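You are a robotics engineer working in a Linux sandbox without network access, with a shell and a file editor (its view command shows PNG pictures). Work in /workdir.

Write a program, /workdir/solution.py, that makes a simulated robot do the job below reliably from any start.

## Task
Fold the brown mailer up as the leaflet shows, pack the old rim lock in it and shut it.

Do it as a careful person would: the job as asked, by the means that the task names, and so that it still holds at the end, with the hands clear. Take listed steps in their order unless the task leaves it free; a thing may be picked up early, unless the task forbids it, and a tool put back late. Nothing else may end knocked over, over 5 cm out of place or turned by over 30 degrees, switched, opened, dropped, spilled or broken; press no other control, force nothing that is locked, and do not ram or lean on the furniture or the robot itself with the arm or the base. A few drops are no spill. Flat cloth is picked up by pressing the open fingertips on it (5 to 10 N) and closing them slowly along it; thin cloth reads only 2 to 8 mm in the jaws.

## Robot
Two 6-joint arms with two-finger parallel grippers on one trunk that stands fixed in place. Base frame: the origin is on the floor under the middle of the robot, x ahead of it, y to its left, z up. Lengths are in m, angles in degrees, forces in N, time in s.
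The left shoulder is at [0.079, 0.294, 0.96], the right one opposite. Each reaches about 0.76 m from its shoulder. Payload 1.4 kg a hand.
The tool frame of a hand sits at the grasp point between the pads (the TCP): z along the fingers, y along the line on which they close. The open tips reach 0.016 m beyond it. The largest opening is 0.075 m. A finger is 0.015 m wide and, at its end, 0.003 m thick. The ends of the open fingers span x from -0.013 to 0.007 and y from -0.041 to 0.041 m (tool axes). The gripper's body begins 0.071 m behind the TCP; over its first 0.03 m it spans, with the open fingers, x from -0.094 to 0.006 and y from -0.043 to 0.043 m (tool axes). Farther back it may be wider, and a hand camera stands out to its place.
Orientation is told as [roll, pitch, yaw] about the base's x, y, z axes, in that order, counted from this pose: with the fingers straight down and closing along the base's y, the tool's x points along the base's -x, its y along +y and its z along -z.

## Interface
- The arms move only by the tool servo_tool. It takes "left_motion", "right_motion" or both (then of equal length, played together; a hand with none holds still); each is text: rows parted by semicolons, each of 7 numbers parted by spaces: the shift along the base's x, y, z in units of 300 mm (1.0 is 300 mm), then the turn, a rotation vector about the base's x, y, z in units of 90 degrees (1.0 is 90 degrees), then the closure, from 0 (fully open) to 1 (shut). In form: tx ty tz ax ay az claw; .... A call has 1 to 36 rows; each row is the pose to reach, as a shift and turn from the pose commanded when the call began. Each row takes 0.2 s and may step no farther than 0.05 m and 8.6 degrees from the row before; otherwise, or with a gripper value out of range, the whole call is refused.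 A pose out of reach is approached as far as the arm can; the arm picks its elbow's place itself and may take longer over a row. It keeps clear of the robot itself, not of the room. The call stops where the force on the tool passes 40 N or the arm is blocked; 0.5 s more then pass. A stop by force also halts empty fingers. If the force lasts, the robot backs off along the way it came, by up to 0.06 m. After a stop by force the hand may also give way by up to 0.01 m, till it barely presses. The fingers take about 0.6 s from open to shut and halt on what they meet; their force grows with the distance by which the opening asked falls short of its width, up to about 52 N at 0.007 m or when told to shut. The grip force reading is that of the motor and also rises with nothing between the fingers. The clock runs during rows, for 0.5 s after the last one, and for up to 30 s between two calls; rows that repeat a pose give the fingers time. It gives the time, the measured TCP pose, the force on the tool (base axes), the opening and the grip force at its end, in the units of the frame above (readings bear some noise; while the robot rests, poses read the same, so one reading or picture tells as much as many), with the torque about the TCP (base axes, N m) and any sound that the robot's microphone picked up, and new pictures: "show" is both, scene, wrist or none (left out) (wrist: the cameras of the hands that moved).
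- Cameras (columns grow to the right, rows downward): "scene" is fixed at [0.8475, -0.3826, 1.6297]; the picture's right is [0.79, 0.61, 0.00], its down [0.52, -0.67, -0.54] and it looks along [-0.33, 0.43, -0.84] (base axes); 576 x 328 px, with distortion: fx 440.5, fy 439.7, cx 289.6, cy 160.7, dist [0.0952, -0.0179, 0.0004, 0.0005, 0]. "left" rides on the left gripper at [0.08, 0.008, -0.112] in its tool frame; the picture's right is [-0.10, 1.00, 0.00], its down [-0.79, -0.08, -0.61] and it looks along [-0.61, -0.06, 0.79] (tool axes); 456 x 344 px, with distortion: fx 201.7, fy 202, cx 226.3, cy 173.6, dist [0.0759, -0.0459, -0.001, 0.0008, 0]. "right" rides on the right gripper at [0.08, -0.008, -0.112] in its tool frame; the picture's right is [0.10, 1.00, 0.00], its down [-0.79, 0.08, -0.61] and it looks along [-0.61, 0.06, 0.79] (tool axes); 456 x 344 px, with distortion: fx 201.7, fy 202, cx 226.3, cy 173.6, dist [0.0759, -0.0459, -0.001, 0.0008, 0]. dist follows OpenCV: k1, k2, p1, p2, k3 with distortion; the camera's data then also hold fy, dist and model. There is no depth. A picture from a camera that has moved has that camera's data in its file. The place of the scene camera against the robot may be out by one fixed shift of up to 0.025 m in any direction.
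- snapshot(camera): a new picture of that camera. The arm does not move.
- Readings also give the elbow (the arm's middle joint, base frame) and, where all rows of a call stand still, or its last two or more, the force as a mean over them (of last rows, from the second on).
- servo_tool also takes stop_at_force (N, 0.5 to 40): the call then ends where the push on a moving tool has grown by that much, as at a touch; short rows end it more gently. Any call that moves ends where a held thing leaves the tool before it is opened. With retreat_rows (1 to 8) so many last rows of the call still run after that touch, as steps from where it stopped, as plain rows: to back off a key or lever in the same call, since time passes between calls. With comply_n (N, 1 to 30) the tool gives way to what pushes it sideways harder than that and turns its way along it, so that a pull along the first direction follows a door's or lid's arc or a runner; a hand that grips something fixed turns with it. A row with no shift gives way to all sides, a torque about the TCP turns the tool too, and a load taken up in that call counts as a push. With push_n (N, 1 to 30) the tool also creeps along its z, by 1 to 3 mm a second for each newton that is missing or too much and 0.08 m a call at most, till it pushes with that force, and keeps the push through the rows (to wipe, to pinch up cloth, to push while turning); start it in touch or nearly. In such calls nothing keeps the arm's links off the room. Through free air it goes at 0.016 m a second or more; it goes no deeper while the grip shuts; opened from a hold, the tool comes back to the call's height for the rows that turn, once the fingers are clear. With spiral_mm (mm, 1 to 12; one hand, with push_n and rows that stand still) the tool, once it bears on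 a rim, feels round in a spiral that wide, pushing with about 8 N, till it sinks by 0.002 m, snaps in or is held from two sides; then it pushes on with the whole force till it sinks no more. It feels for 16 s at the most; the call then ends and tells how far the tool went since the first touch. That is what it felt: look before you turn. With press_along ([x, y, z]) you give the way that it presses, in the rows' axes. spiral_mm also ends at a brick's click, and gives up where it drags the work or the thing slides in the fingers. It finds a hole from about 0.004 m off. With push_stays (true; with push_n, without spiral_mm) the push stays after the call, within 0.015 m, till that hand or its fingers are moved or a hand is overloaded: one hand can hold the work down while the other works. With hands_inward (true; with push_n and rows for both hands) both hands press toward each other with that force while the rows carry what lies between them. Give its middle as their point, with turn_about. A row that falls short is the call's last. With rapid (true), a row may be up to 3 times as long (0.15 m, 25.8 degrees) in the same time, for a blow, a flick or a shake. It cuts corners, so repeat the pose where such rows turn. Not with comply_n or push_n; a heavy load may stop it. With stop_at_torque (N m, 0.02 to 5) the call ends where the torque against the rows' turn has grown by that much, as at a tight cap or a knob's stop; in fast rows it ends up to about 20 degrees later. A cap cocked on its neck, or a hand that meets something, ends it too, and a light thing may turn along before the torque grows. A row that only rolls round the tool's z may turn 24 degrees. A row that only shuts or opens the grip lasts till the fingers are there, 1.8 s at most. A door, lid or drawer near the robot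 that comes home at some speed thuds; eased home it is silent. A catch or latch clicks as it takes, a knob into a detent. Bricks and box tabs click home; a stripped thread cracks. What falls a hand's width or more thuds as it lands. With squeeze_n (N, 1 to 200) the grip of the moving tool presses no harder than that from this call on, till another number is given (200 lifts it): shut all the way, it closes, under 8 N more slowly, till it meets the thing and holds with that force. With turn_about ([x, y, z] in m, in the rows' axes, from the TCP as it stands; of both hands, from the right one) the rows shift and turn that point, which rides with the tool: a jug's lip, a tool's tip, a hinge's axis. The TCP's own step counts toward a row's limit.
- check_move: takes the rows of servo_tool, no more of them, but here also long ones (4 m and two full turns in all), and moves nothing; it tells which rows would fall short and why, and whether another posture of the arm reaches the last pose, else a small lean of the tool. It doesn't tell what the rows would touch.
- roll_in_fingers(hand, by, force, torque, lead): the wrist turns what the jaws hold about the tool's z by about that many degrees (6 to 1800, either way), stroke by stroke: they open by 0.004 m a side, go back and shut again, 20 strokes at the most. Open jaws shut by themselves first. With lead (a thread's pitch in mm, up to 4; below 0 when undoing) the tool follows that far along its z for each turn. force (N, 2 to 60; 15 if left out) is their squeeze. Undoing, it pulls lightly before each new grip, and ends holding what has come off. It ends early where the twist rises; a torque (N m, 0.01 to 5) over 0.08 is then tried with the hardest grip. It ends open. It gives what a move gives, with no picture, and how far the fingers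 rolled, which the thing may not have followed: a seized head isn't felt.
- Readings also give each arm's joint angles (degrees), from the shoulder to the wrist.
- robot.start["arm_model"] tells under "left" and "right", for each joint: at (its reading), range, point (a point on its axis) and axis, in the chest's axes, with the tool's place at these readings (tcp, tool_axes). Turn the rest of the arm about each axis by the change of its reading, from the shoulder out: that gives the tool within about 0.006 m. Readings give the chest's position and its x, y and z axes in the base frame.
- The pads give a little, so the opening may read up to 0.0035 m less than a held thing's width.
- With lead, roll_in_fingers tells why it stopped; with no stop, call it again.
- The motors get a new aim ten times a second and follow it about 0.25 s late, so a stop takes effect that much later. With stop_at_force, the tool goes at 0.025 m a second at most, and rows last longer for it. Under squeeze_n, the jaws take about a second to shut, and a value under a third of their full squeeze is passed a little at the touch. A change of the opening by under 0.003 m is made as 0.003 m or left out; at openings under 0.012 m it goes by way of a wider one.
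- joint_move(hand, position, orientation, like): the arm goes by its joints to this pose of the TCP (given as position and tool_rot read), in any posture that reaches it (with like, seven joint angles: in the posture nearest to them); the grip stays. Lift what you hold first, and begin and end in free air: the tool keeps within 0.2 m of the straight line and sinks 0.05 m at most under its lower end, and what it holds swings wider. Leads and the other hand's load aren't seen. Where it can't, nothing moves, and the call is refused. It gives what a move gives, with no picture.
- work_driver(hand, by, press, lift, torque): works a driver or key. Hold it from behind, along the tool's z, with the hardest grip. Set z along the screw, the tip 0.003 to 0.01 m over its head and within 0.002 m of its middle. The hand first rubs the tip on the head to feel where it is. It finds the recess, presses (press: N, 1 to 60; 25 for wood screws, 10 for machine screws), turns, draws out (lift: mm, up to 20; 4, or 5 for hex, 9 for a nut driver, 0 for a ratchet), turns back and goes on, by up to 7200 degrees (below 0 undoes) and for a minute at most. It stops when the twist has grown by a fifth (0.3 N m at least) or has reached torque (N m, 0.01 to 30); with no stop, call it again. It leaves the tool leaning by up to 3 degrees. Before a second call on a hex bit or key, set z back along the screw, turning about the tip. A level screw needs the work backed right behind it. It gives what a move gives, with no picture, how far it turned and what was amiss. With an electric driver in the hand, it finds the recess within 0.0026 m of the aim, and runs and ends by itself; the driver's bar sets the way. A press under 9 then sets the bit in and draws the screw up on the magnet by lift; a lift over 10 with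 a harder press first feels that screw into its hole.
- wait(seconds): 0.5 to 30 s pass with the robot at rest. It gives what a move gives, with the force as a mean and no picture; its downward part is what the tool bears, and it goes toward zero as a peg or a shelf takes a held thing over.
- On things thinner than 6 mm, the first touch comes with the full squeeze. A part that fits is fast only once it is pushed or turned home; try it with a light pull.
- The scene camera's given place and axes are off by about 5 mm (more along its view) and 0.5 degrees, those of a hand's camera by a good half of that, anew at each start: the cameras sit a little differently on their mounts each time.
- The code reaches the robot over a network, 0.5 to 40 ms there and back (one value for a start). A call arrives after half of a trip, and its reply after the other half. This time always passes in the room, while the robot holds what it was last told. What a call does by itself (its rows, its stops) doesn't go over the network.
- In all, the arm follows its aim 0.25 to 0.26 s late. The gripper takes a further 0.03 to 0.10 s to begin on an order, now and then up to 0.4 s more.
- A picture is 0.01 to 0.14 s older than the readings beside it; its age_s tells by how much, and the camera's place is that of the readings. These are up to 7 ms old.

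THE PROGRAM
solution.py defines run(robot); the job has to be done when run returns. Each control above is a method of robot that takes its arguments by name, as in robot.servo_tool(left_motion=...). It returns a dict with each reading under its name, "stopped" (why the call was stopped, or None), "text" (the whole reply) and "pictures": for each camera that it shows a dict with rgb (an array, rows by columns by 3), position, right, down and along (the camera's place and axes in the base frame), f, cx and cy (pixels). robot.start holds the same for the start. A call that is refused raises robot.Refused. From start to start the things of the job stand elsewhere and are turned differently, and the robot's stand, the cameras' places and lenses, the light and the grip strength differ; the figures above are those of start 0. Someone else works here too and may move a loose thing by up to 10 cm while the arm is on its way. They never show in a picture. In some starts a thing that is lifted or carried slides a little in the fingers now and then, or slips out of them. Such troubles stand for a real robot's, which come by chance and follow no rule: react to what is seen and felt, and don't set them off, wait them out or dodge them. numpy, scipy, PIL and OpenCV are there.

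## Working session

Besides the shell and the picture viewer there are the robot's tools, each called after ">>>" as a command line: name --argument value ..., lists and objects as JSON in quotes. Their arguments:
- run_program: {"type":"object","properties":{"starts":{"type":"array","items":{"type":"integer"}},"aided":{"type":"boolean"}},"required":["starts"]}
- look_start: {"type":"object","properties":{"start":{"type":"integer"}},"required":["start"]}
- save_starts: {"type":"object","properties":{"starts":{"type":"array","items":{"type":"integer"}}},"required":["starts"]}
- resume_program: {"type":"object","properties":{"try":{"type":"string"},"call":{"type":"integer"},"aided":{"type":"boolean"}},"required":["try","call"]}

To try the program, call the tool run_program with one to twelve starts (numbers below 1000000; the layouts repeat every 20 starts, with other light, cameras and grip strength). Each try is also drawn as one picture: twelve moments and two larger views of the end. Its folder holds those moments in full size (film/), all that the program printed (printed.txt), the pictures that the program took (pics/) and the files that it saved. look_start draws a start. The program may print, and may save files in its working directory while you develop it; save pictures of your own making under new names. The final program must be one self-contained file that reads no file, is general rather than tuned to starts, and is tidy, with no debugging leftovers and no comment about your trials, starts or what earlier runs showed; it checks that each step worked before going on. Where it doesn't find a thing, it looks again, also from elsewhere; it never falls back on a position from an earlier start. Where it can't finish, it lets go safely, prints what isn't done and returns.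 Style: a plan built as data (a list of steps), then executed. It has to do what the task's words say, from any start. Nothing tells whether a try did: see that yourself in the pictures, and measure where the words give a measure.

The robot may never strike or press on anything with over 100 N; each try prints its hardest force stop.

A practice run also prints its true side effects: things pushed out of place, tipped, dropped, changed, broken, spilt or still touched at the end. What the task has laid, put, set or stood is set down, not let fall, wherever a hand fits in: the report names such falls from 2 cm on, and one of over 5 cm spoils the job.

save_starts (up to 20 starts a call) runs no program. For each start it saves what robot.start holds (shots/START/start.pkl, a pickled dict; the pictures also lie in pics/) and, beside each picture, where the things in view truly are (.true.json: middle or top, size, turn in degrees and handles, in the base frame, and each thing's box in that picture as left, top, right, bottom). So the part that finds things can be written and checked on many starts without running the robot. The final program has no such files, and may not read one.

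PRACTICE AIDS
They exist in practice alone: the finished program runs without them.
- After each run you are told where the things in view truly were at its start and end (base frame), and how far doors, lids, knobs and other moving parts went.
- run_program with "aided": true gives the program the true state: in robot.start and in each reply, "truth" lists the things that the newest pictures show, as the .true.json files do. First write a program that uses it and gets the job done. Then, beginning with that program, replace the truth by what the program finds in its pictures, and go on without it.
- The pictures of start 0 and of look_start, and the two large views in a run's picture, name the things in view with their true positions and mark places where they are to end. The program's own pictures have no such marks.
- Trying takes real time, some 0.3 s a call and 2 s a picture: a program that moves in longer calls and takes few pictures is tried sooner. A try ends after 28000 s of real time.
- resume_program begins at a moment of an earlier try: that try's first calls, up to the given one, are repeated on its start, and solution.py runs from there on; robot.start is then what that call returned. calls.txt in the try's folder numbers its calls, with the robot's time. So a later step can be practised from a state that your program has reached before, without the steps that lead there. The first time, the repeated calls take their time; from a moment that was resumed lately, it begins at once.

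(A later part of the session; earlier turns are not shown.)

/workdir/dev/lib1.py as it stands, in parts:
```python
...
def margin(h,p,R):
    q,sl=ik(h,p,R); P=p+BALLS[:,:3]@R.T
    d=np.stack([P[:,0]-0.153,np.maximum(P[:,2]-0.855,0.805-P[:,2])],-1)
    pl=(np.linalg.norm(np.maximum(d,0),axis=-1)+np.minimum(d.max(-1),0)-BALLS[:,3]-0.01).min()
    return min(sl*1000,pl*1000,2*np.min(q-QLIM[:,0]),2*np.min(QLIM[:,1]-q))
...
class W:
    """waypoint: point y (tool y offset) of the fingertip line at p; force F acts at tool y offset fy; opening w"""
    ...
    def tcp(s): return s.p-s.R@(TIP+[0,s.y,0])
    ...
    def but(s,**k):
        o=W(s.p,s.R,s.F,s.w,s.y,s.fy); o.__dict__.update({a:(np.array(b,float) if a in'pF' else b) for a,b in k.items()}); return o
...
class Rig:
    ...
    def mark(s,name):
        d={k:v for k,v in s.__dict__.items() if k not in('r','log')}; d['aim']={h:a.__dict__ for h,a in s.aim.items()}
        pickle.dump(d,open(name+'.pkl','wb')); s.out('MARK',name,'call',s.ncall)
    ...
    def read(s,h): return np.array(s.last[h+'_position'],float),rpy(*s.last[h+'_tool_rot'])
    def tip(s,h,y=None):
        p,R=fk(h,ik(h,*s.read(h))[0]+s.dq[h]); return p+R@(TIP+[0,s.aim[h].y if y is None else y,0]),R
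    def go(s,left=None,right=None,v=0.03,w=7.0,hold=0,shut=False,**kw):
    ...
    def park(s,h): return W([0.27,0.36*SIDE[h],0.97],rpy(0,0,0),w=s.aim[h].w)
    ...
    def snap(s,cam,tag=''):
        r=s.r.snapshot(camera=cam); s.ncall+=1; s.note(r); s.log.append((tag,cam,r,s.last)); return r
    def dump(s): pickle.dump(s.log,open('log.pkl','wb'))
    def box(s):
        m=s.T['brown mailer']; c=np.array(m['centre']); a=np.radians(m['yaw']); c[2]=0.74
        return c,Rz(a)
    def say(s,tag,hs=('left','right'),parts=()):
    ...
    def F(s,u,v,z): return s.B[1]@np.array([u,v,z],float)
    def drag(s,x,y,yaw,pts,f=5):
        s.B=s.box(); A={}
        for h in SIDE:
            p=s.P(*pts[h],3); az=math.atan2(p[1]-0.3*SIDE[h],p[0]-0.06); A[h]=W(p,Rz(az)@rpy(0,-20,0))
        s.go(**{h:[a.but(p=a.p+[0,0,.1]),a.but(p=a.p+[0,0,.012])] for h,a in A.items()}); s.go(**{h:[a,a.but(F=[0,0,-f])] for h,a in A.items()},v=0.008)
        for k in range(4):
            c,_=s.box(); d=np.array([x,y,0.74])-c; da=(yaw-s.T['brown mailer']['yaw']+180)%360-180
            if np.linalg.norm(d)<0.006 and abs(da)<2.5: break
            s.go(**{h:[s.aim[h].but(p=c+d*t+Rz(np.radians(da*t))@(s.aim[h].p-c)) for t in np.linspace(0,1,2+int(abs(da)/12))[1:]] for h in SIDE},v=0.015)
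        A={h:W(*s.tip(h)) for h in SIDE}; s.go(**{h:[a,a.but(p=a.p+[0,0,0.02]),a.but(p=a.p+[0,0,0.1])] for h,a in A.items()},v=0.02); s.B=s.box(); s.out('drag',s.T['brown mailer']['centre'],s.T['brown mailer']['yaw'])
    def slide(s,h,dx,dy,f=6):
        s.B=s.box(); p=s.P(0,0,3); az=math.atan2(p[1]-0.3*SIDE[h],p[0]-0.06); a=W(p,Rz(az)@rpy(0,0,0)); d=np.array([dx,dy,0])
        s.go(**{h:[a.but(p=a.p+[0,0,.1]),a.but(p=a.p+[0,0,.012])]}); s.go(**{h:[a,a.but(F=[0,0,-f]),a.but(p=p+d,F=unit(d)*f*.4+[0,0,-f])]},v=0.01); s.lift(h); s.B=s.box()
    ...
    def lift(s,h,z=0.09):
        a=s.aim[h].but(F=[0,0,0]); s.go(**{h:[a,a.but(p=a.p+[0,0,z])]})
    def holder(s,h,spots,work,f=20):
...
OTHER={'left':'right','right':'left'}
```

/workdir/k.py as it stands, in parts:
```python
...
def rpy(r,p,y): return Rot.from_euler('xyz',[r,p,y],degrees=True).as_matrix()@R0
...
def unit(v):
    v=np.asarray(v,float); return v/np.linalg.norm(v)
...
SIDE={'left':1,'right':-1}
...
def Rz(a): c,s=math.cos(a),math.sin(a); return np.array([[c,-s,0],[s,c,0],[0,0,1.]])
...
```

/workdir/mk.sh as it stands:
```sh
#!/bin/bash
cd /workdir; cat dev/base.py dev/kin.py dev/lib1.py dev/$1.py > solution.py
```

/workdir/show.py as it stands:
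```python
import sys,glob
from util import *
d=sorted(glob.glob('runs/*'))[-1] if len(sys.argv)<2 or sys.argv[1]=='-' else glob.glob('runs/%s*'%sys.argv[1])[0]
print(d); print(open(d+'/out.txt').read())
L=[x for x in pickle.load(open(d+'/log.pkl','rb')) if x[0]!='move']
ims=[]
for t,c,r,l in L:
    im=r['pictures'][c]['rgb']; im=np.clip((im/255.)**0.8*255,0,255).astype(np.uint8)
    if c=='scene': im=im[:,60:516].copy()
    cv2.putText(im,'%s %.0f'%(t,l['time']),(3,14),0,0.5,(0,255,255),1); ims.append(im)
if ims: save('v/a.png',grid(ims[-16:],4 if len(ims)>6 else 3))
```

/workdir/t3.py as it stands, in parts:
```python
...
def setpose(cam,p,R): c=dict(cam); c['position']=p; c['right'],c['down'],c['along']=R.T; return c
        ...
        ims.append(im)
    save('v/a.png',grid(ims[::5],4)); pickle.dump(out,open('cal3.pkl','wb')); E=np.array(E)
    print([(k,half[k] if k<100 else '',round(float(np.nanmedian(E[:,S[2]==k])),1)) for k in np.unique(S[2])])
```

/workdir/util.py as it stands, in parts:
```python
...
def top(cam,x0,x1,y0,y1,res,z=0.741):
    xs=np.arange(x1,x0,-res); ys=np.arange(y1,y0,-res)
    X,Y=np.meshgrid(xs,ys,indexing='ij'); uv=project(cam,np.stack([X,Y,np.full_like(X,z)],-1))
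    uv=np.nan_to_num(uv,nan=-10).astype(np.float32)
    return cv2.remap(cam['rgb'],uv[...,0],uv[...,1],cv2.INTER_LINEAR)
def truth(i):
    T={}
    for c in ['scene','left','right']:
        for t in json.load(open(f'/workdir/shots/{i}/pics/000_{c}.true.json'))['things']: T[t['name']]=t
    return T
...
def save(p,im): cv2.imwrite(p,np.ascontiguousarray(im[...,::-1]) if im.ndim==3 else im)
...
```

>>> run_program --starts '[3]' --aided true

```text
start 3: the program ran to its end; ended at 50 s after 28 calls; force stops 0; side effects: none; picture: runs/029_start3/film.png
truly, at the start (base frame, m): brown mailer middle [0.392, -0.008, 0.741], turned -16.0 degrees; old rim lock middle [0.588, -0.172, 0.75], turned 35.0 degrees; brown mailer inside top [0.393, -0.004, 0.743], turned -16.0 degrees; brown mailer front wall middle [0.373, -0.078, 0.741], turned to 0.0 degrees (shut 90.0, open 0.0); brown mailer left back ear middle [0.31, 0.09, 0.741], turned to 0.0 degrees (shut 90.0, open 0.0); brown mailer left inner wall middle [0.232, 0.037, 0.741], turned to 0.0 degrees (shut 90.0, open 0.0); brown mailer left wall top middle [0.258, 0.03, 0.741], turned to -0.0 degrees (shut 90.0, open 0.0); brown mailer left outer wall middle [0.284, 0.023, 0.741], turned to -0.0 degrees (shut 90.0, open 0.0); brown mailer left front ear middle [0.271, -0.048, 0.741], turned to -0.0 degrees (shut 90.0, open 0.0); brown mailer right front ear middle [0.475, -0.106, 0.741], turned to -0.0 degrees (shut 90.0, open 0.0); brown mailer left lid wing middle [0.341, 0.159, 0.741], turned to 0.0 degrees (shut 90.0, open 0.0); brown mailer back wall middle [0.412, 0.063, 0.741], turned to -0.0 degrees (shut 90.0, open 0.0); brown mailer lid middle [0.432, 0.132, 0.741], turned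 to -0.0 degrees (shut 90.0, open 0.0); brown mailer right outer wall middle [0.501, -0.038, 0.741], turned to -0.0 degrees (shut 90.0, open 0.0); brown mailer right wall top middle [0.527, -0.045, 0.741], turned to 0.0 degrees (shut 90.0, open 0.0); brown mailer tuck flap middle [0.45, 0.198, 0.741], turned to -0.0 degrees (shut 90.0, open 0.0)
truly, at the end (base frame, m): brown mailer middle [0.361, -0.008, 0.741], turned -17.0 degrees; old rim lock middle [0.588, -0.172, 0.75], turned 35.0 degrees; brown mailer inside top [0.362, -0.004, 0.743], turned -17.0 degrees; brown mailer front wall middle [0.34, -0.078, 0.742], turned to 0.0 degrees (shut 90.0, open 0.0); brown mailer back wall middle [0.383, 0.063, 0.742], turned to 0.0 degrees (shut 90.0, open 0.0); brown mailer left outer wall middle [0.254, 0.026, 0.742], turned to 0.0 degrees (shut 90.0, open 0.0); brown mailer left front ear middle [0.239, -0.045, 0.742], turned to 0.0 degrees (shut 90.0, open 0.0); brown mailer left back ear middle [0.281, 0.093, 0.743], turned to 4.2 degrees (shut 90.0, open 0.0); brown mailer left wall top middle [0.228, 0.034, 0.742], turned to -0.0 degrees (shut 90.0, open 0.0); brown mailer right outer wall middle [0.469, -0.041, 0.742], turned to 0.0 degrees (shut 90.0, open 0.0); brown mailer right front ear middle [0.441, -0.108, 0.742], turned to 0.0 degrees (shut 90.0, open 0.0); brown mailer right back ear middle [0.484, 0.03, 0.742], turned to 0.0 degrees (shut 90.0, open 0.0); brown mailer left inner wall middle [0.202, 0.041, 0.742], turned to -0.0 degrees (shut 90.0, open 0.0); brown mailer lid middle [0.404, 0.132, 0.742], turned to -0.0 degrees (shut 90.0, open 0.0); brown mailer right wall top middle [0.495, -0.049, 0.742], turned to -0.0 degrees (shut 90.0, open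 0.0); brown mailer left lid wing middle [0.314, 0.16, 0.742], turned to 0.2 degrees (shut 90.0, open 0.0)
truly, parts that move: brown mailer front wall turns from 90 (shut) to 0 (open) degrees: 0 at the start, 0 to 0 on the way, 0 at the end; brown mailer left back ear turns from 90 (shut) to 0 (open) degrees: 0 at the start, 0 to 16.3 on the way, 4.2 at the end; brown mailer left inner wall turns from 90 (shut) to 0 (open) degrees: 0 at the start, 0 to 0 on the way, -0 at the end; brown mailer left wall top turns from 90 (shut) to 0 (open) degrees: -0 at the start, -0 to -0 on the way, -0 at the end; brown mailer left outer wall turns from 90 (shut) to 0 (open) degrees: -0 at the start, -0 to -0 on the way, 0 at the end; brown mailer left front ear turns from 90 (shut) to 0 (open) degrees: -0 at the start, -0 to -0 on the way, 0 at the end; brown mailer right front ear turns from 90 (shut) to 0 (open) degrees: -0 at the start, -0 to 11 on the way, 0 at the end; brown mailer left lid wing turns from 90 (shut) to 0 (open) degrees: 0 at the start, -0.4 to 0.2 on the way, 0.2 at the end
```

```bash
cd /workdir; python3 show.py
```

```text
runs/029_start3
left lid wing S8 k-0.3 tw0 a-5 t=9 box(1 0 2) -16/0 |l (-59 156 4) e(-9 -2 1) r(-1 2 -0) F(1 1 -18) w56/0 
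[0, (0, 21)] t=11 box(0 0 2) -16/0 |l (-61 157 -0) e(-4 -1 -3) r(-0 1 -0) F(0 0 -16) w21/1 
  rest 0
left back ear S6 k-0.3 tw0 a-5 t=18 box(-1 1 2) -16/0 |l (-76 65 3) e(-11 -1 -0) r(-0 2 0) F(1 1 -16) w54/1 
[2, (7, 52), (12, 52), (16, 48), (4, 37)] t=25 box(0 0 2) -16/0 |l (-79 66 -1) e(-5 -0 -4) r(-0 1 -0) F(0 0 -14) w37/0 lbe=4
  rest 4
right front ear S10 k-0.3 tw0 a-5 t=37 box(1 0 2) -15/0 |r (71 -64 1) e(6 2 -2) r(-0 -2 0) F(-1 0 -14) w53/1 lbe=4
[2, (7, 50), (11, 50), (0, 36)] t=42 box(0 0 2) -16/0 |r (73 -63 -0) e(-1 3 -3) r(1 -0 -0) F(-0 -0 -11) w36/0 lbe=4
  rest 0
REACH right [ 29.  79.  14.  91.  86. -44.] -0.016 -16
```

```bash
cd /workdir; cat dev/e8.py | head -20; python3 - <<'E'
from util import *
for i in range(20):
    T=truth(i); f=lambda n:(np.round(T[n]['centre'][:2],3).tolist(),T[n]['yaw']) if n in T else None
    print(i,f('brown mailer'),f('old rim lock'),f('mailer leaflet'),[n for n in T if 'mailer' not in n and 'lock' not in n])
E
```

```text
def run(robot):
    g=Rig(robot); g.B=g.box(); P,O,F=g.P,g.O,g.F
    try:
        Rl=O(170,30,-50); Rr=O(205,45,115); U=35
        g.go(left=(P(0,5,100),Rl),right=(P(U,-160,100),Rr),claw={'left':1,'right':1})
        g.go(left=[(P(0,5,15),Rl),(P(0,5,5),Rl),(P(0,5,5),Rl,F(0,0,-4))],v=0.015); g.say('press',['left'])
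        g.go(left=[(P(0,-62,5),Rl,F(0,-2,-4))],v=0.008); g.say('drag',['left'])
        g.snap('right','a'); g.B=g.box(); p=g.tip('left')[0]
        g.go(left=[(p,Rl,F(0,0,-18))],right=(P(U,-112,-22),Rr)); g.say('hold')
        def at(a,r=32):
            c,s=np.cos(np.radians(a)),np.sin(np.radians(a)); return P(U,-49.5-r*c-3*s,r*s-3*c+1.5)
        def edge(a,d=22):
            c,s=np.cos(np.radians(a)),np.sin(np.radians(a)); return P(U,-49.5-47.5*c+d*0.53+1,47.5*s-d*0.85)
        way=lambda a: edge(a) if a<=50 else at(a)
        g.go(right=(edge(-5),Rr),v=0.01); g.say('under',['right']); g.mark('m1')
        f=np.zeros(3); a0=0
        for top in (20,50,90,130):
            for a in list(range(a0,top+1,10)):
                for k in range(2):
                    g.go(right=(way(a),Rr,f),v=0.01); e=way(a)-g.tip('right')[0]; f=f+np.clip(e*150,-2,2)
0 ([0.443, 0.029], -53.0) ([0.684, -0.074], -79.0) None []
1 ([0.336, 0.317], -9.0) ([0.599, 0.351], -3.0) None []
2 ([0.259, 0.288], -19.0) ([0.532, 0.282], 160.0) ([0.258, 0.642], -6.0) []
3 ([0.392, -0.008], -16.0) ([0.588, -0.172], 35.0) None []
4 ([0.292, 0.089], -10.0) ([0.548, -0.125], 168.0) None []
5 ([0.281, 0.072], -9.0) ([0.527, -0.156], -155.0) None []
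6 ([0.44, 0.062], -20.0) ([0.625, -0.109], -138.0) None []
7 ([0.365, 0.064], -69.0) ([0.539, -0.122], -48.0) ([0.474, 0.394], -31.0) []
8 ([0.247, 0.28], -25.0) ([0.545, 0.376], -109.0) None []
9 ([0.371, 0.319], 46.0) ([0.599, 0.306], 164.0) None []
10 ([0.361, 0.056], -31.0) ([0.535, -0.128], 63.0) None []
11 ([0.407, 0.002], -49.0) ([0.64, -0.132], 96.0) None []
12 ([0.264, 0.129], -11.0) ([0.513, -0.032], -102.0) ([0.506, 0.391], -33.0) []
13 ([0.495, 0.178], -104.0) ([0.537, -0.188], -57.0) None []
14 ([0.35, 0.228], -24.0) ([0.609, -0.003], -24.0) None []
15 ([0.252, 0.246], -14.0) ([0.59, 0.274], -154.0) None []
16 ([0.291, 0.155], -48.0) ([0.563, 0.015], 61.0) None []
17 ([0.337, 0.133], -30.0) ([0.524, 0.013], -128.0) None []
18 ([0.322, 0.023], -73.0) ([0.569, -0.189], -48.0) None []
19 ([0.311, 0.024], -44.0) ([0.607, -0.176], 1.0) None []
```

```bash
cd /workdir; cat > t10.py <<'E'
from t3 import *
out=pickle.load(open('cal3.pkl','rb')); res=0.0012; st=[]
for h,l,cam,p,R,Hh in out:
    im=top(setpose(cam,p,R),0.1,0.85,-0.4,0.5,res,0.74).astype(np.float32); im[im.max(-1)<45]=np.nan; st.append(im)
im=np.nan_to_num(np.nanmedian(np.array(st),0)); im=np.clip(im*1.3,0,255).astype(np.uint8)
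f=lambda x,y:(int((0.5-y)/res),int((0.85-x)/res))
for x in np.arange(0.1,0.85,0.1):
    for y in np.arange(-0.4,0.5,0.1): cv2.circle(im,f(x,y),2,(0,255,0),-1); cv2.putText(im,'%.0f,%.0f'%(x*10,y*10),f(x,y),0,0.35,(0,255,0))
save('v/a.png',im)
E
python3 t10.py 2>/dev/null
```

```text
(no output)
```

View /workdir/v/a.png

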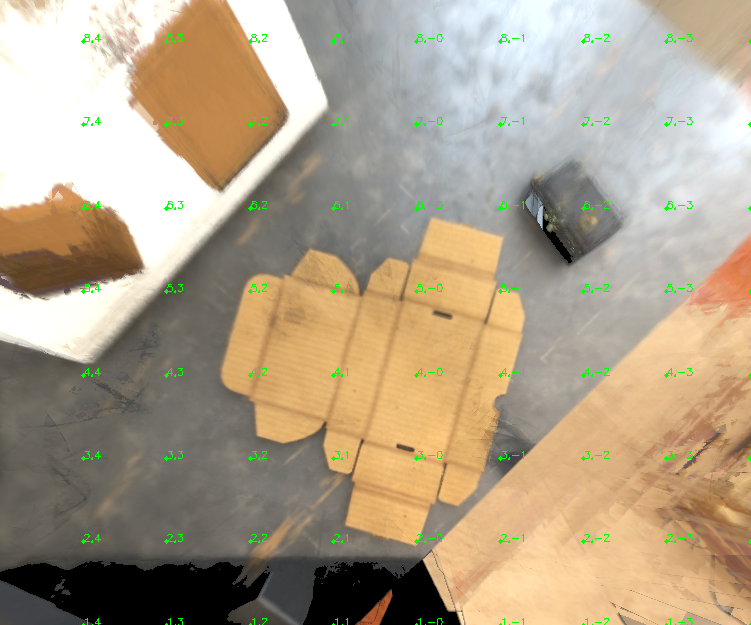

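```bash
cd /workdir; python3 - <<'E'
s=open('dev/lib1.py').read()
a=s.index("    def drag(s,x,y,yaw"); b=s.index("    def slide(s")
s=s[:a]+'''    def drag(s,poses,pts,f=7):
        s.B=s.box(); A={}
        for h in SIDE:
            p=s.P(*pts[h],3); az=math.atan2(p[1]-0.3*SIDE[h],p[0]-0.06); A[h]=W(p,Rz(az)@rpy(0,-20,0))
        s.go(**{h:[a.but(p=a.p+[0,0,.1]),a.but(p=a.p+[0,0,.012])] for h,a in A.items()}); s.go(**{h:[a,a.but(F=[0,0,-f])] for h,a in A.items()},v=0.008)
        c,M=s.B; loc={h:M.T@(s.tip(h)[0]-c) for h in SIDE}
        for h in SIDE: loc[h][2]=.003
        for x,y,yaw in poses:
            T={h:np.array([x,y,.74])+Rz(np.radians(yaw))@loc[h] for h in SIDE}; d={h:unit(T[h]-s.aim[h].p) for h in SIDE}
            s.go(**{h:[s.aim[h].but(F=d[h]*f*.4+[0,0,-f]),A[h].but(p=T[h],F=d[h]*f*.4+[0,0,-f])] for h in SIDE},v=0.012); s.say('drag')
        for k in range(2):
            s.go(**{h:s.aim[h].but(F=s.aim[h].F+(T[h]-s.tip(h)[0])*[200,200,0]) for h in SIDE}); s.say('drag')
        A={h:W(*s.tip(h)) for h in SIDE}; s.go(**{h:[a,a.but(p=a.p+[0,0,0.02]),a.but(p=a.p+[0,0,0.1])] for h,a in A.items()},v=0.02); s.B=s.box(); s.out('drag',s.T['brown mailer']['centre'],s.T['brown mailer']['yaw'])
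    def best(s,h,make,opts):
        sc=[(min(min(margin(h,a.tcp(),a.R) for a in make(*o)),45)-k*.5,o) for k,o in enumerate(opts)]; m,o=max(sc); s.out('plan',h,round(m),o); return make(*o)
'''+s[b:]
s=s.replace("        m=s.T['brown mailer']; c=np.array(m['centre'])","        m=s.T['brown mailer']; c=np.array(m['centre'])")
s+='''def cs(a): return np.cos(np.radians(a)),np.sin(np.radians(a))
'''
open('dev/lib1.py','w').write(s)
E
cat > dev/e12.py <<'E'
def front(g,h='right'):
    P,O,F=g.P,g.O,g.F; U=45
    def make(to,flip):
        R=O(to+flip,45,to); L=[W(P(U,-135,40),R),W(P(U,-120,-18),R),W(P(U,-88,-20),R)]
        for a in (10,25,40):
            c,s=cs(a); L.append(W(P(U,-49.5-47.5*c+13,47.5*s-18),R,F(0,4*s,4*c)))
        for a in (60,80,100,120,140,160,172):
            c,s=cs(a); L.append(W(P(U,-49.5-32*c-4*s,32*s-4*c+1.5),R,F(0,6*s,6*c)))
        return L
    L=g.best(h,make,[(t,f) for t in(90,110,125,70) for f in(90,-90)])
    g.holder(OTHER[h],[(-35,14)],L,18)
    g.go(**{h:L[:3]}); g.say('under')
    for a in L[3:]:
        g.go(**{h:a},v=0.01); g.say('f',[h])
    g.go(**{h:a.but(F=[0,0,-12],p=P(U,-17,6))},hold=3); g.say('flat',[h]); g.snap('scene','flat')
    g.go(**{h:[L[k].but(F=[0,0,0],p=L[k].p+unit(L[k].F)*-0.008) for k in(-2,-4,-6)]+[L[0].but(p=P(U,-100,70))]},v=0.02); g.say('rest',[h])
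def run(robot):
    g=Rig(robot)
    try:
        g.go(left=g.park('left'),right=g.park('right'))
        g.drag([(0.345,-0.02,-22),(0.335,-0.05,-35),(0.34,-0.08,-45)],{'left':(-95,150),'right':(165,0)})
        if 'mock' in str(type(robot)).lower() or 'Mock' in str(type(robot)): g.T['brown mailer'].update(centre=[.34,-.08,.741],yaw=-45); g.note=lambda r:0; g.B=g.box()
        g.go(right=g.park('right')); g.mark('m1')
        front(g); g.lift('left'); g.go(left=g.park('left'),right=g.park('right')); g.snap('scene'); g.mark('m2')
    except RuntimeError as e: g.out(e)
    finally: g.dump()
E
./mk.sh e12; python3 mock.py 3
```

```text
Traceback (most recent call last):
  File "/workdir/mock.py", line 24, in <module>
    os.chdir('/tmp/mock'); open('out.txt','w'); m.run(rob)
                                                ~~~~~^^^^^
  File "/workdir/solution.py", line 205, in run
    g.go(right=g.park('right')); g.mark('m1')
                                 ~~~~~~^^^^^^
  File "/workdir/solution.py", line 69, in mark
    pickle.dump(d,open(name+'.pkl','wb')); s.out('MARK',name,'call',s.ncall)
    ~~~~~~~~~~~^^^^^^^^^^^^^^^^^^^^^^^^^^
AttributeError: Can't get local object 'run.<locals>.<lambda>'
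```

```bash
cd /workdir; cat >> dev/lib1.py <<'E'
def pretend(g,x,y,yaw):
    if type(g.r).__name__=='Mock':
        for t in g.r.cur['truth']+[g.T['brown mailer']]:
            if t['name']=='brown mailer': t.update(centre=[x,y,.741],yaw=yaw)
        g.B=g.box()
E
sed -i "/if 'mock' in/c\        pretend(g,.34,-.08,-45)" dev/e12.py; ./mk.sh e12; python3 mock.py 3
```

```text
plan right 1 (125, 90)
holder left [ 40. -35.  14. 240.   0.   0.]
 t=46
```

```bash
cd /workdir; sed -i 's/for t in(90,110,125,70)/for t in(90,110,125,135,70)/; s/W(P(U,-135,40),R),W(P(U,-120,-18),R)/W(P(U,-118,30),R),W(P(U,-114,-18),R)/' dev/e12.py; ./mk.sh e12; python3 mock.py 3
```

```text
plan right 19 (135, 90)
holder left [ 40. -35.  14. 240.   0.   0.]
 t=46
```

>>> run_program --starts '[3]' --aided true

```text
start 3: the program ran to its end; ended at 10 s after 4 calls; force stops 0; side effects: lock mailer left dust is still touched; lock mailer right inner is still touched; picture: runs/030_start3/film.png
truly, at the start (base frame, m): brown mailer middle [0.392, -0.008, 0.741], turned -16.0 degrees; old rim lock middle [0.588, -0.172, 0.75], turned 35.0 degrees; brown mailer inside top [0.393, -0.004, 0.743], turned -16.0 degrees; brown mailer front wall middle [0.373, -0.078, 0.741], turned to 0.0 degrees (shut 90.0, open 0.0); brown mailer left back ear middle [0.31, 0.09, 0.741], turned to 0.0 degrees (shut 90.0, open 0.0); brown mailer left inner wall middle [0.232, 0.037, 0.741], turned to 0.0 degrees (shut 90.0, open 0.0); brown mailer left wall top middle [0.258, 0.03, 0.741], turned to -0.0 degrees (shut 90.0, open 0.0); brown mailer left outer wall middle [0.284, 0.023, 0.741], turned to -0.0 degrees (shut 90.0, open 0.0); brown mailer left front ear middle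 [0.271, -0.048, 0.741], turned to -0.0 degrees (shut 90.0, open 0.0); brown mailer right front ear middle [0.475, -0.106, 0.741], turned to -0.0 degrees (shut 90.0, open 0.0); brown mailer left lid wing middle [0.341, 0.159, 0.741], turned to 0.0 degrees (shut 90.0, open 0.0); brown mailer back wall middle [0.412, 0.063, 0.741], turned to -0.0 degrees (shut 90.0, open 0.0); brown mailer lid middle [0.432, 0.132, 0.741], turned to -0.0 degrees (shut 90.0, open 0.0); brown mailer right outer wall middle [0.501, -0.038, 0.741], turned to -0.0 degrees (shut 90.0, open 0.0); brown mailer right wall top middle [0.527, -0.045, 0.741], turned to 0.0 degrees (shut 90.0, open 0.0); brown mailer tuck flap middle [0.45, 0.198, 0.741], turned to -0.0 degrees (shut 90.0, open 0.0)
truly, at the end (base frame, m): brown mailer middle [0.366, -0.014, 0.742], turned -20.0 degrees; old rim lock middle [0.588, -0.172, 0.75], turned 35.0 degrees; brown mailer inside top [0.367, -0.01, 0.743], turned -20.0 degrees; brown mailer left lid wing middle [0.327, 0.156, 0.741], turned to -0.0 degrees (shut 90.0, open 0.0); brown mailer right inner wall middle [0.523, -0.07, 0.741], turned to 0.1 degrees (shut 90.0, open 0.0); brown mailer right wall top middle [0.498, -0.061, 0.741], turned to -0.0 degrees (shut 90.0, open 0.0); brown mailer right outer wall middle [0.472, -0.052, 0.742], turned to -0.0 degrees (shut 90.0, open 0.0); brown mailer left back ear middle [0.291, 0.09, 0.742], turned to 0.0 degrees (shut 90.0, open 0.0); brown mailer right front ear middle [0.441, -0.118, 0.742], turned to 0.0 degrees (shut 90.0, open 0.0); brown mailer right back ear middle [0.49, 0.018, 0.742], turned to 0.0 degrees (shut 90.0, open 0.0); brown mailer lid middle [0.415, 0.123, 0.741], turned to 0.0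 degrees (shut 90.0, open 0.0); brown mailer tuck flap middle [0.439, 0.187, 0.742], turned to 0.0 degrees (shut 90.0, open 0.0); brown mailer back wall middle [0.391, 0.055, 0.742], turned to -0.0 degrees (shut 90.0, open 0.0); brown mailer left outer wall middle [0.26, 0.024, 0.742], turned to 0.0 degrees (shut 90.0, open 0.0); brown mailer left wall top middle [0.234, 0.033, 0.742], turned to 0.0 degrees (shut 90.0, open 0.0); brown mailer left inner wall middle [0.21, 0.042, 0.742], turned to 0.0 degrees (shut 90.0, open 0.0)
truly, parts that move: brown mailer front wall turns from 90 (shut) to 0 (open) degrees: 0 at the start, 0 to 0 on the way, 0 at the end; brown mailer left back ear turns from 90 (shut) to 0 (open) degrees: 0 at the start, 0 to 0 on the way, 0 at the end; brown mailer left inner wall turns from 90 (shut) to 0 (open) degrees: 0 at the start, 0 to 0 on the way, 0 at the end; brown mailer left wall top turns from 90 (shut) to 0 (open) degrees: -0 at the start, -0 to -0 on the way, 0 at the end; brown mailer left outer wall turns from 90 (shut) to 0 (open) degrees: -0 at the start, -0 to -0 on the way, 0 at the end; brown mailer left front ear turns from 90 (shut) to 0 (open) degrees: -0 at the start, -0 to -0 on the way, -0 at the end; brown mailer right front ear turns from 90 (shut) to 0 (open) degrees: -0 at the start, -0 to -0 on the way, 0 at the end; brown mailer left lid wing turns from 90 (shut) to 0 (open) degrees: 0 at the start, 0 to 0 on the way, -0 at the end
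```

```bash
cd /workdir; python3 show.py
```

```text
runs/030_start3
CLIPPED ["left hand out of reach, approached as far as the arm canrow 5 (row 5: the arm would meet the robot's body; short by 0.003 m and 0.0 degrees)"]
```

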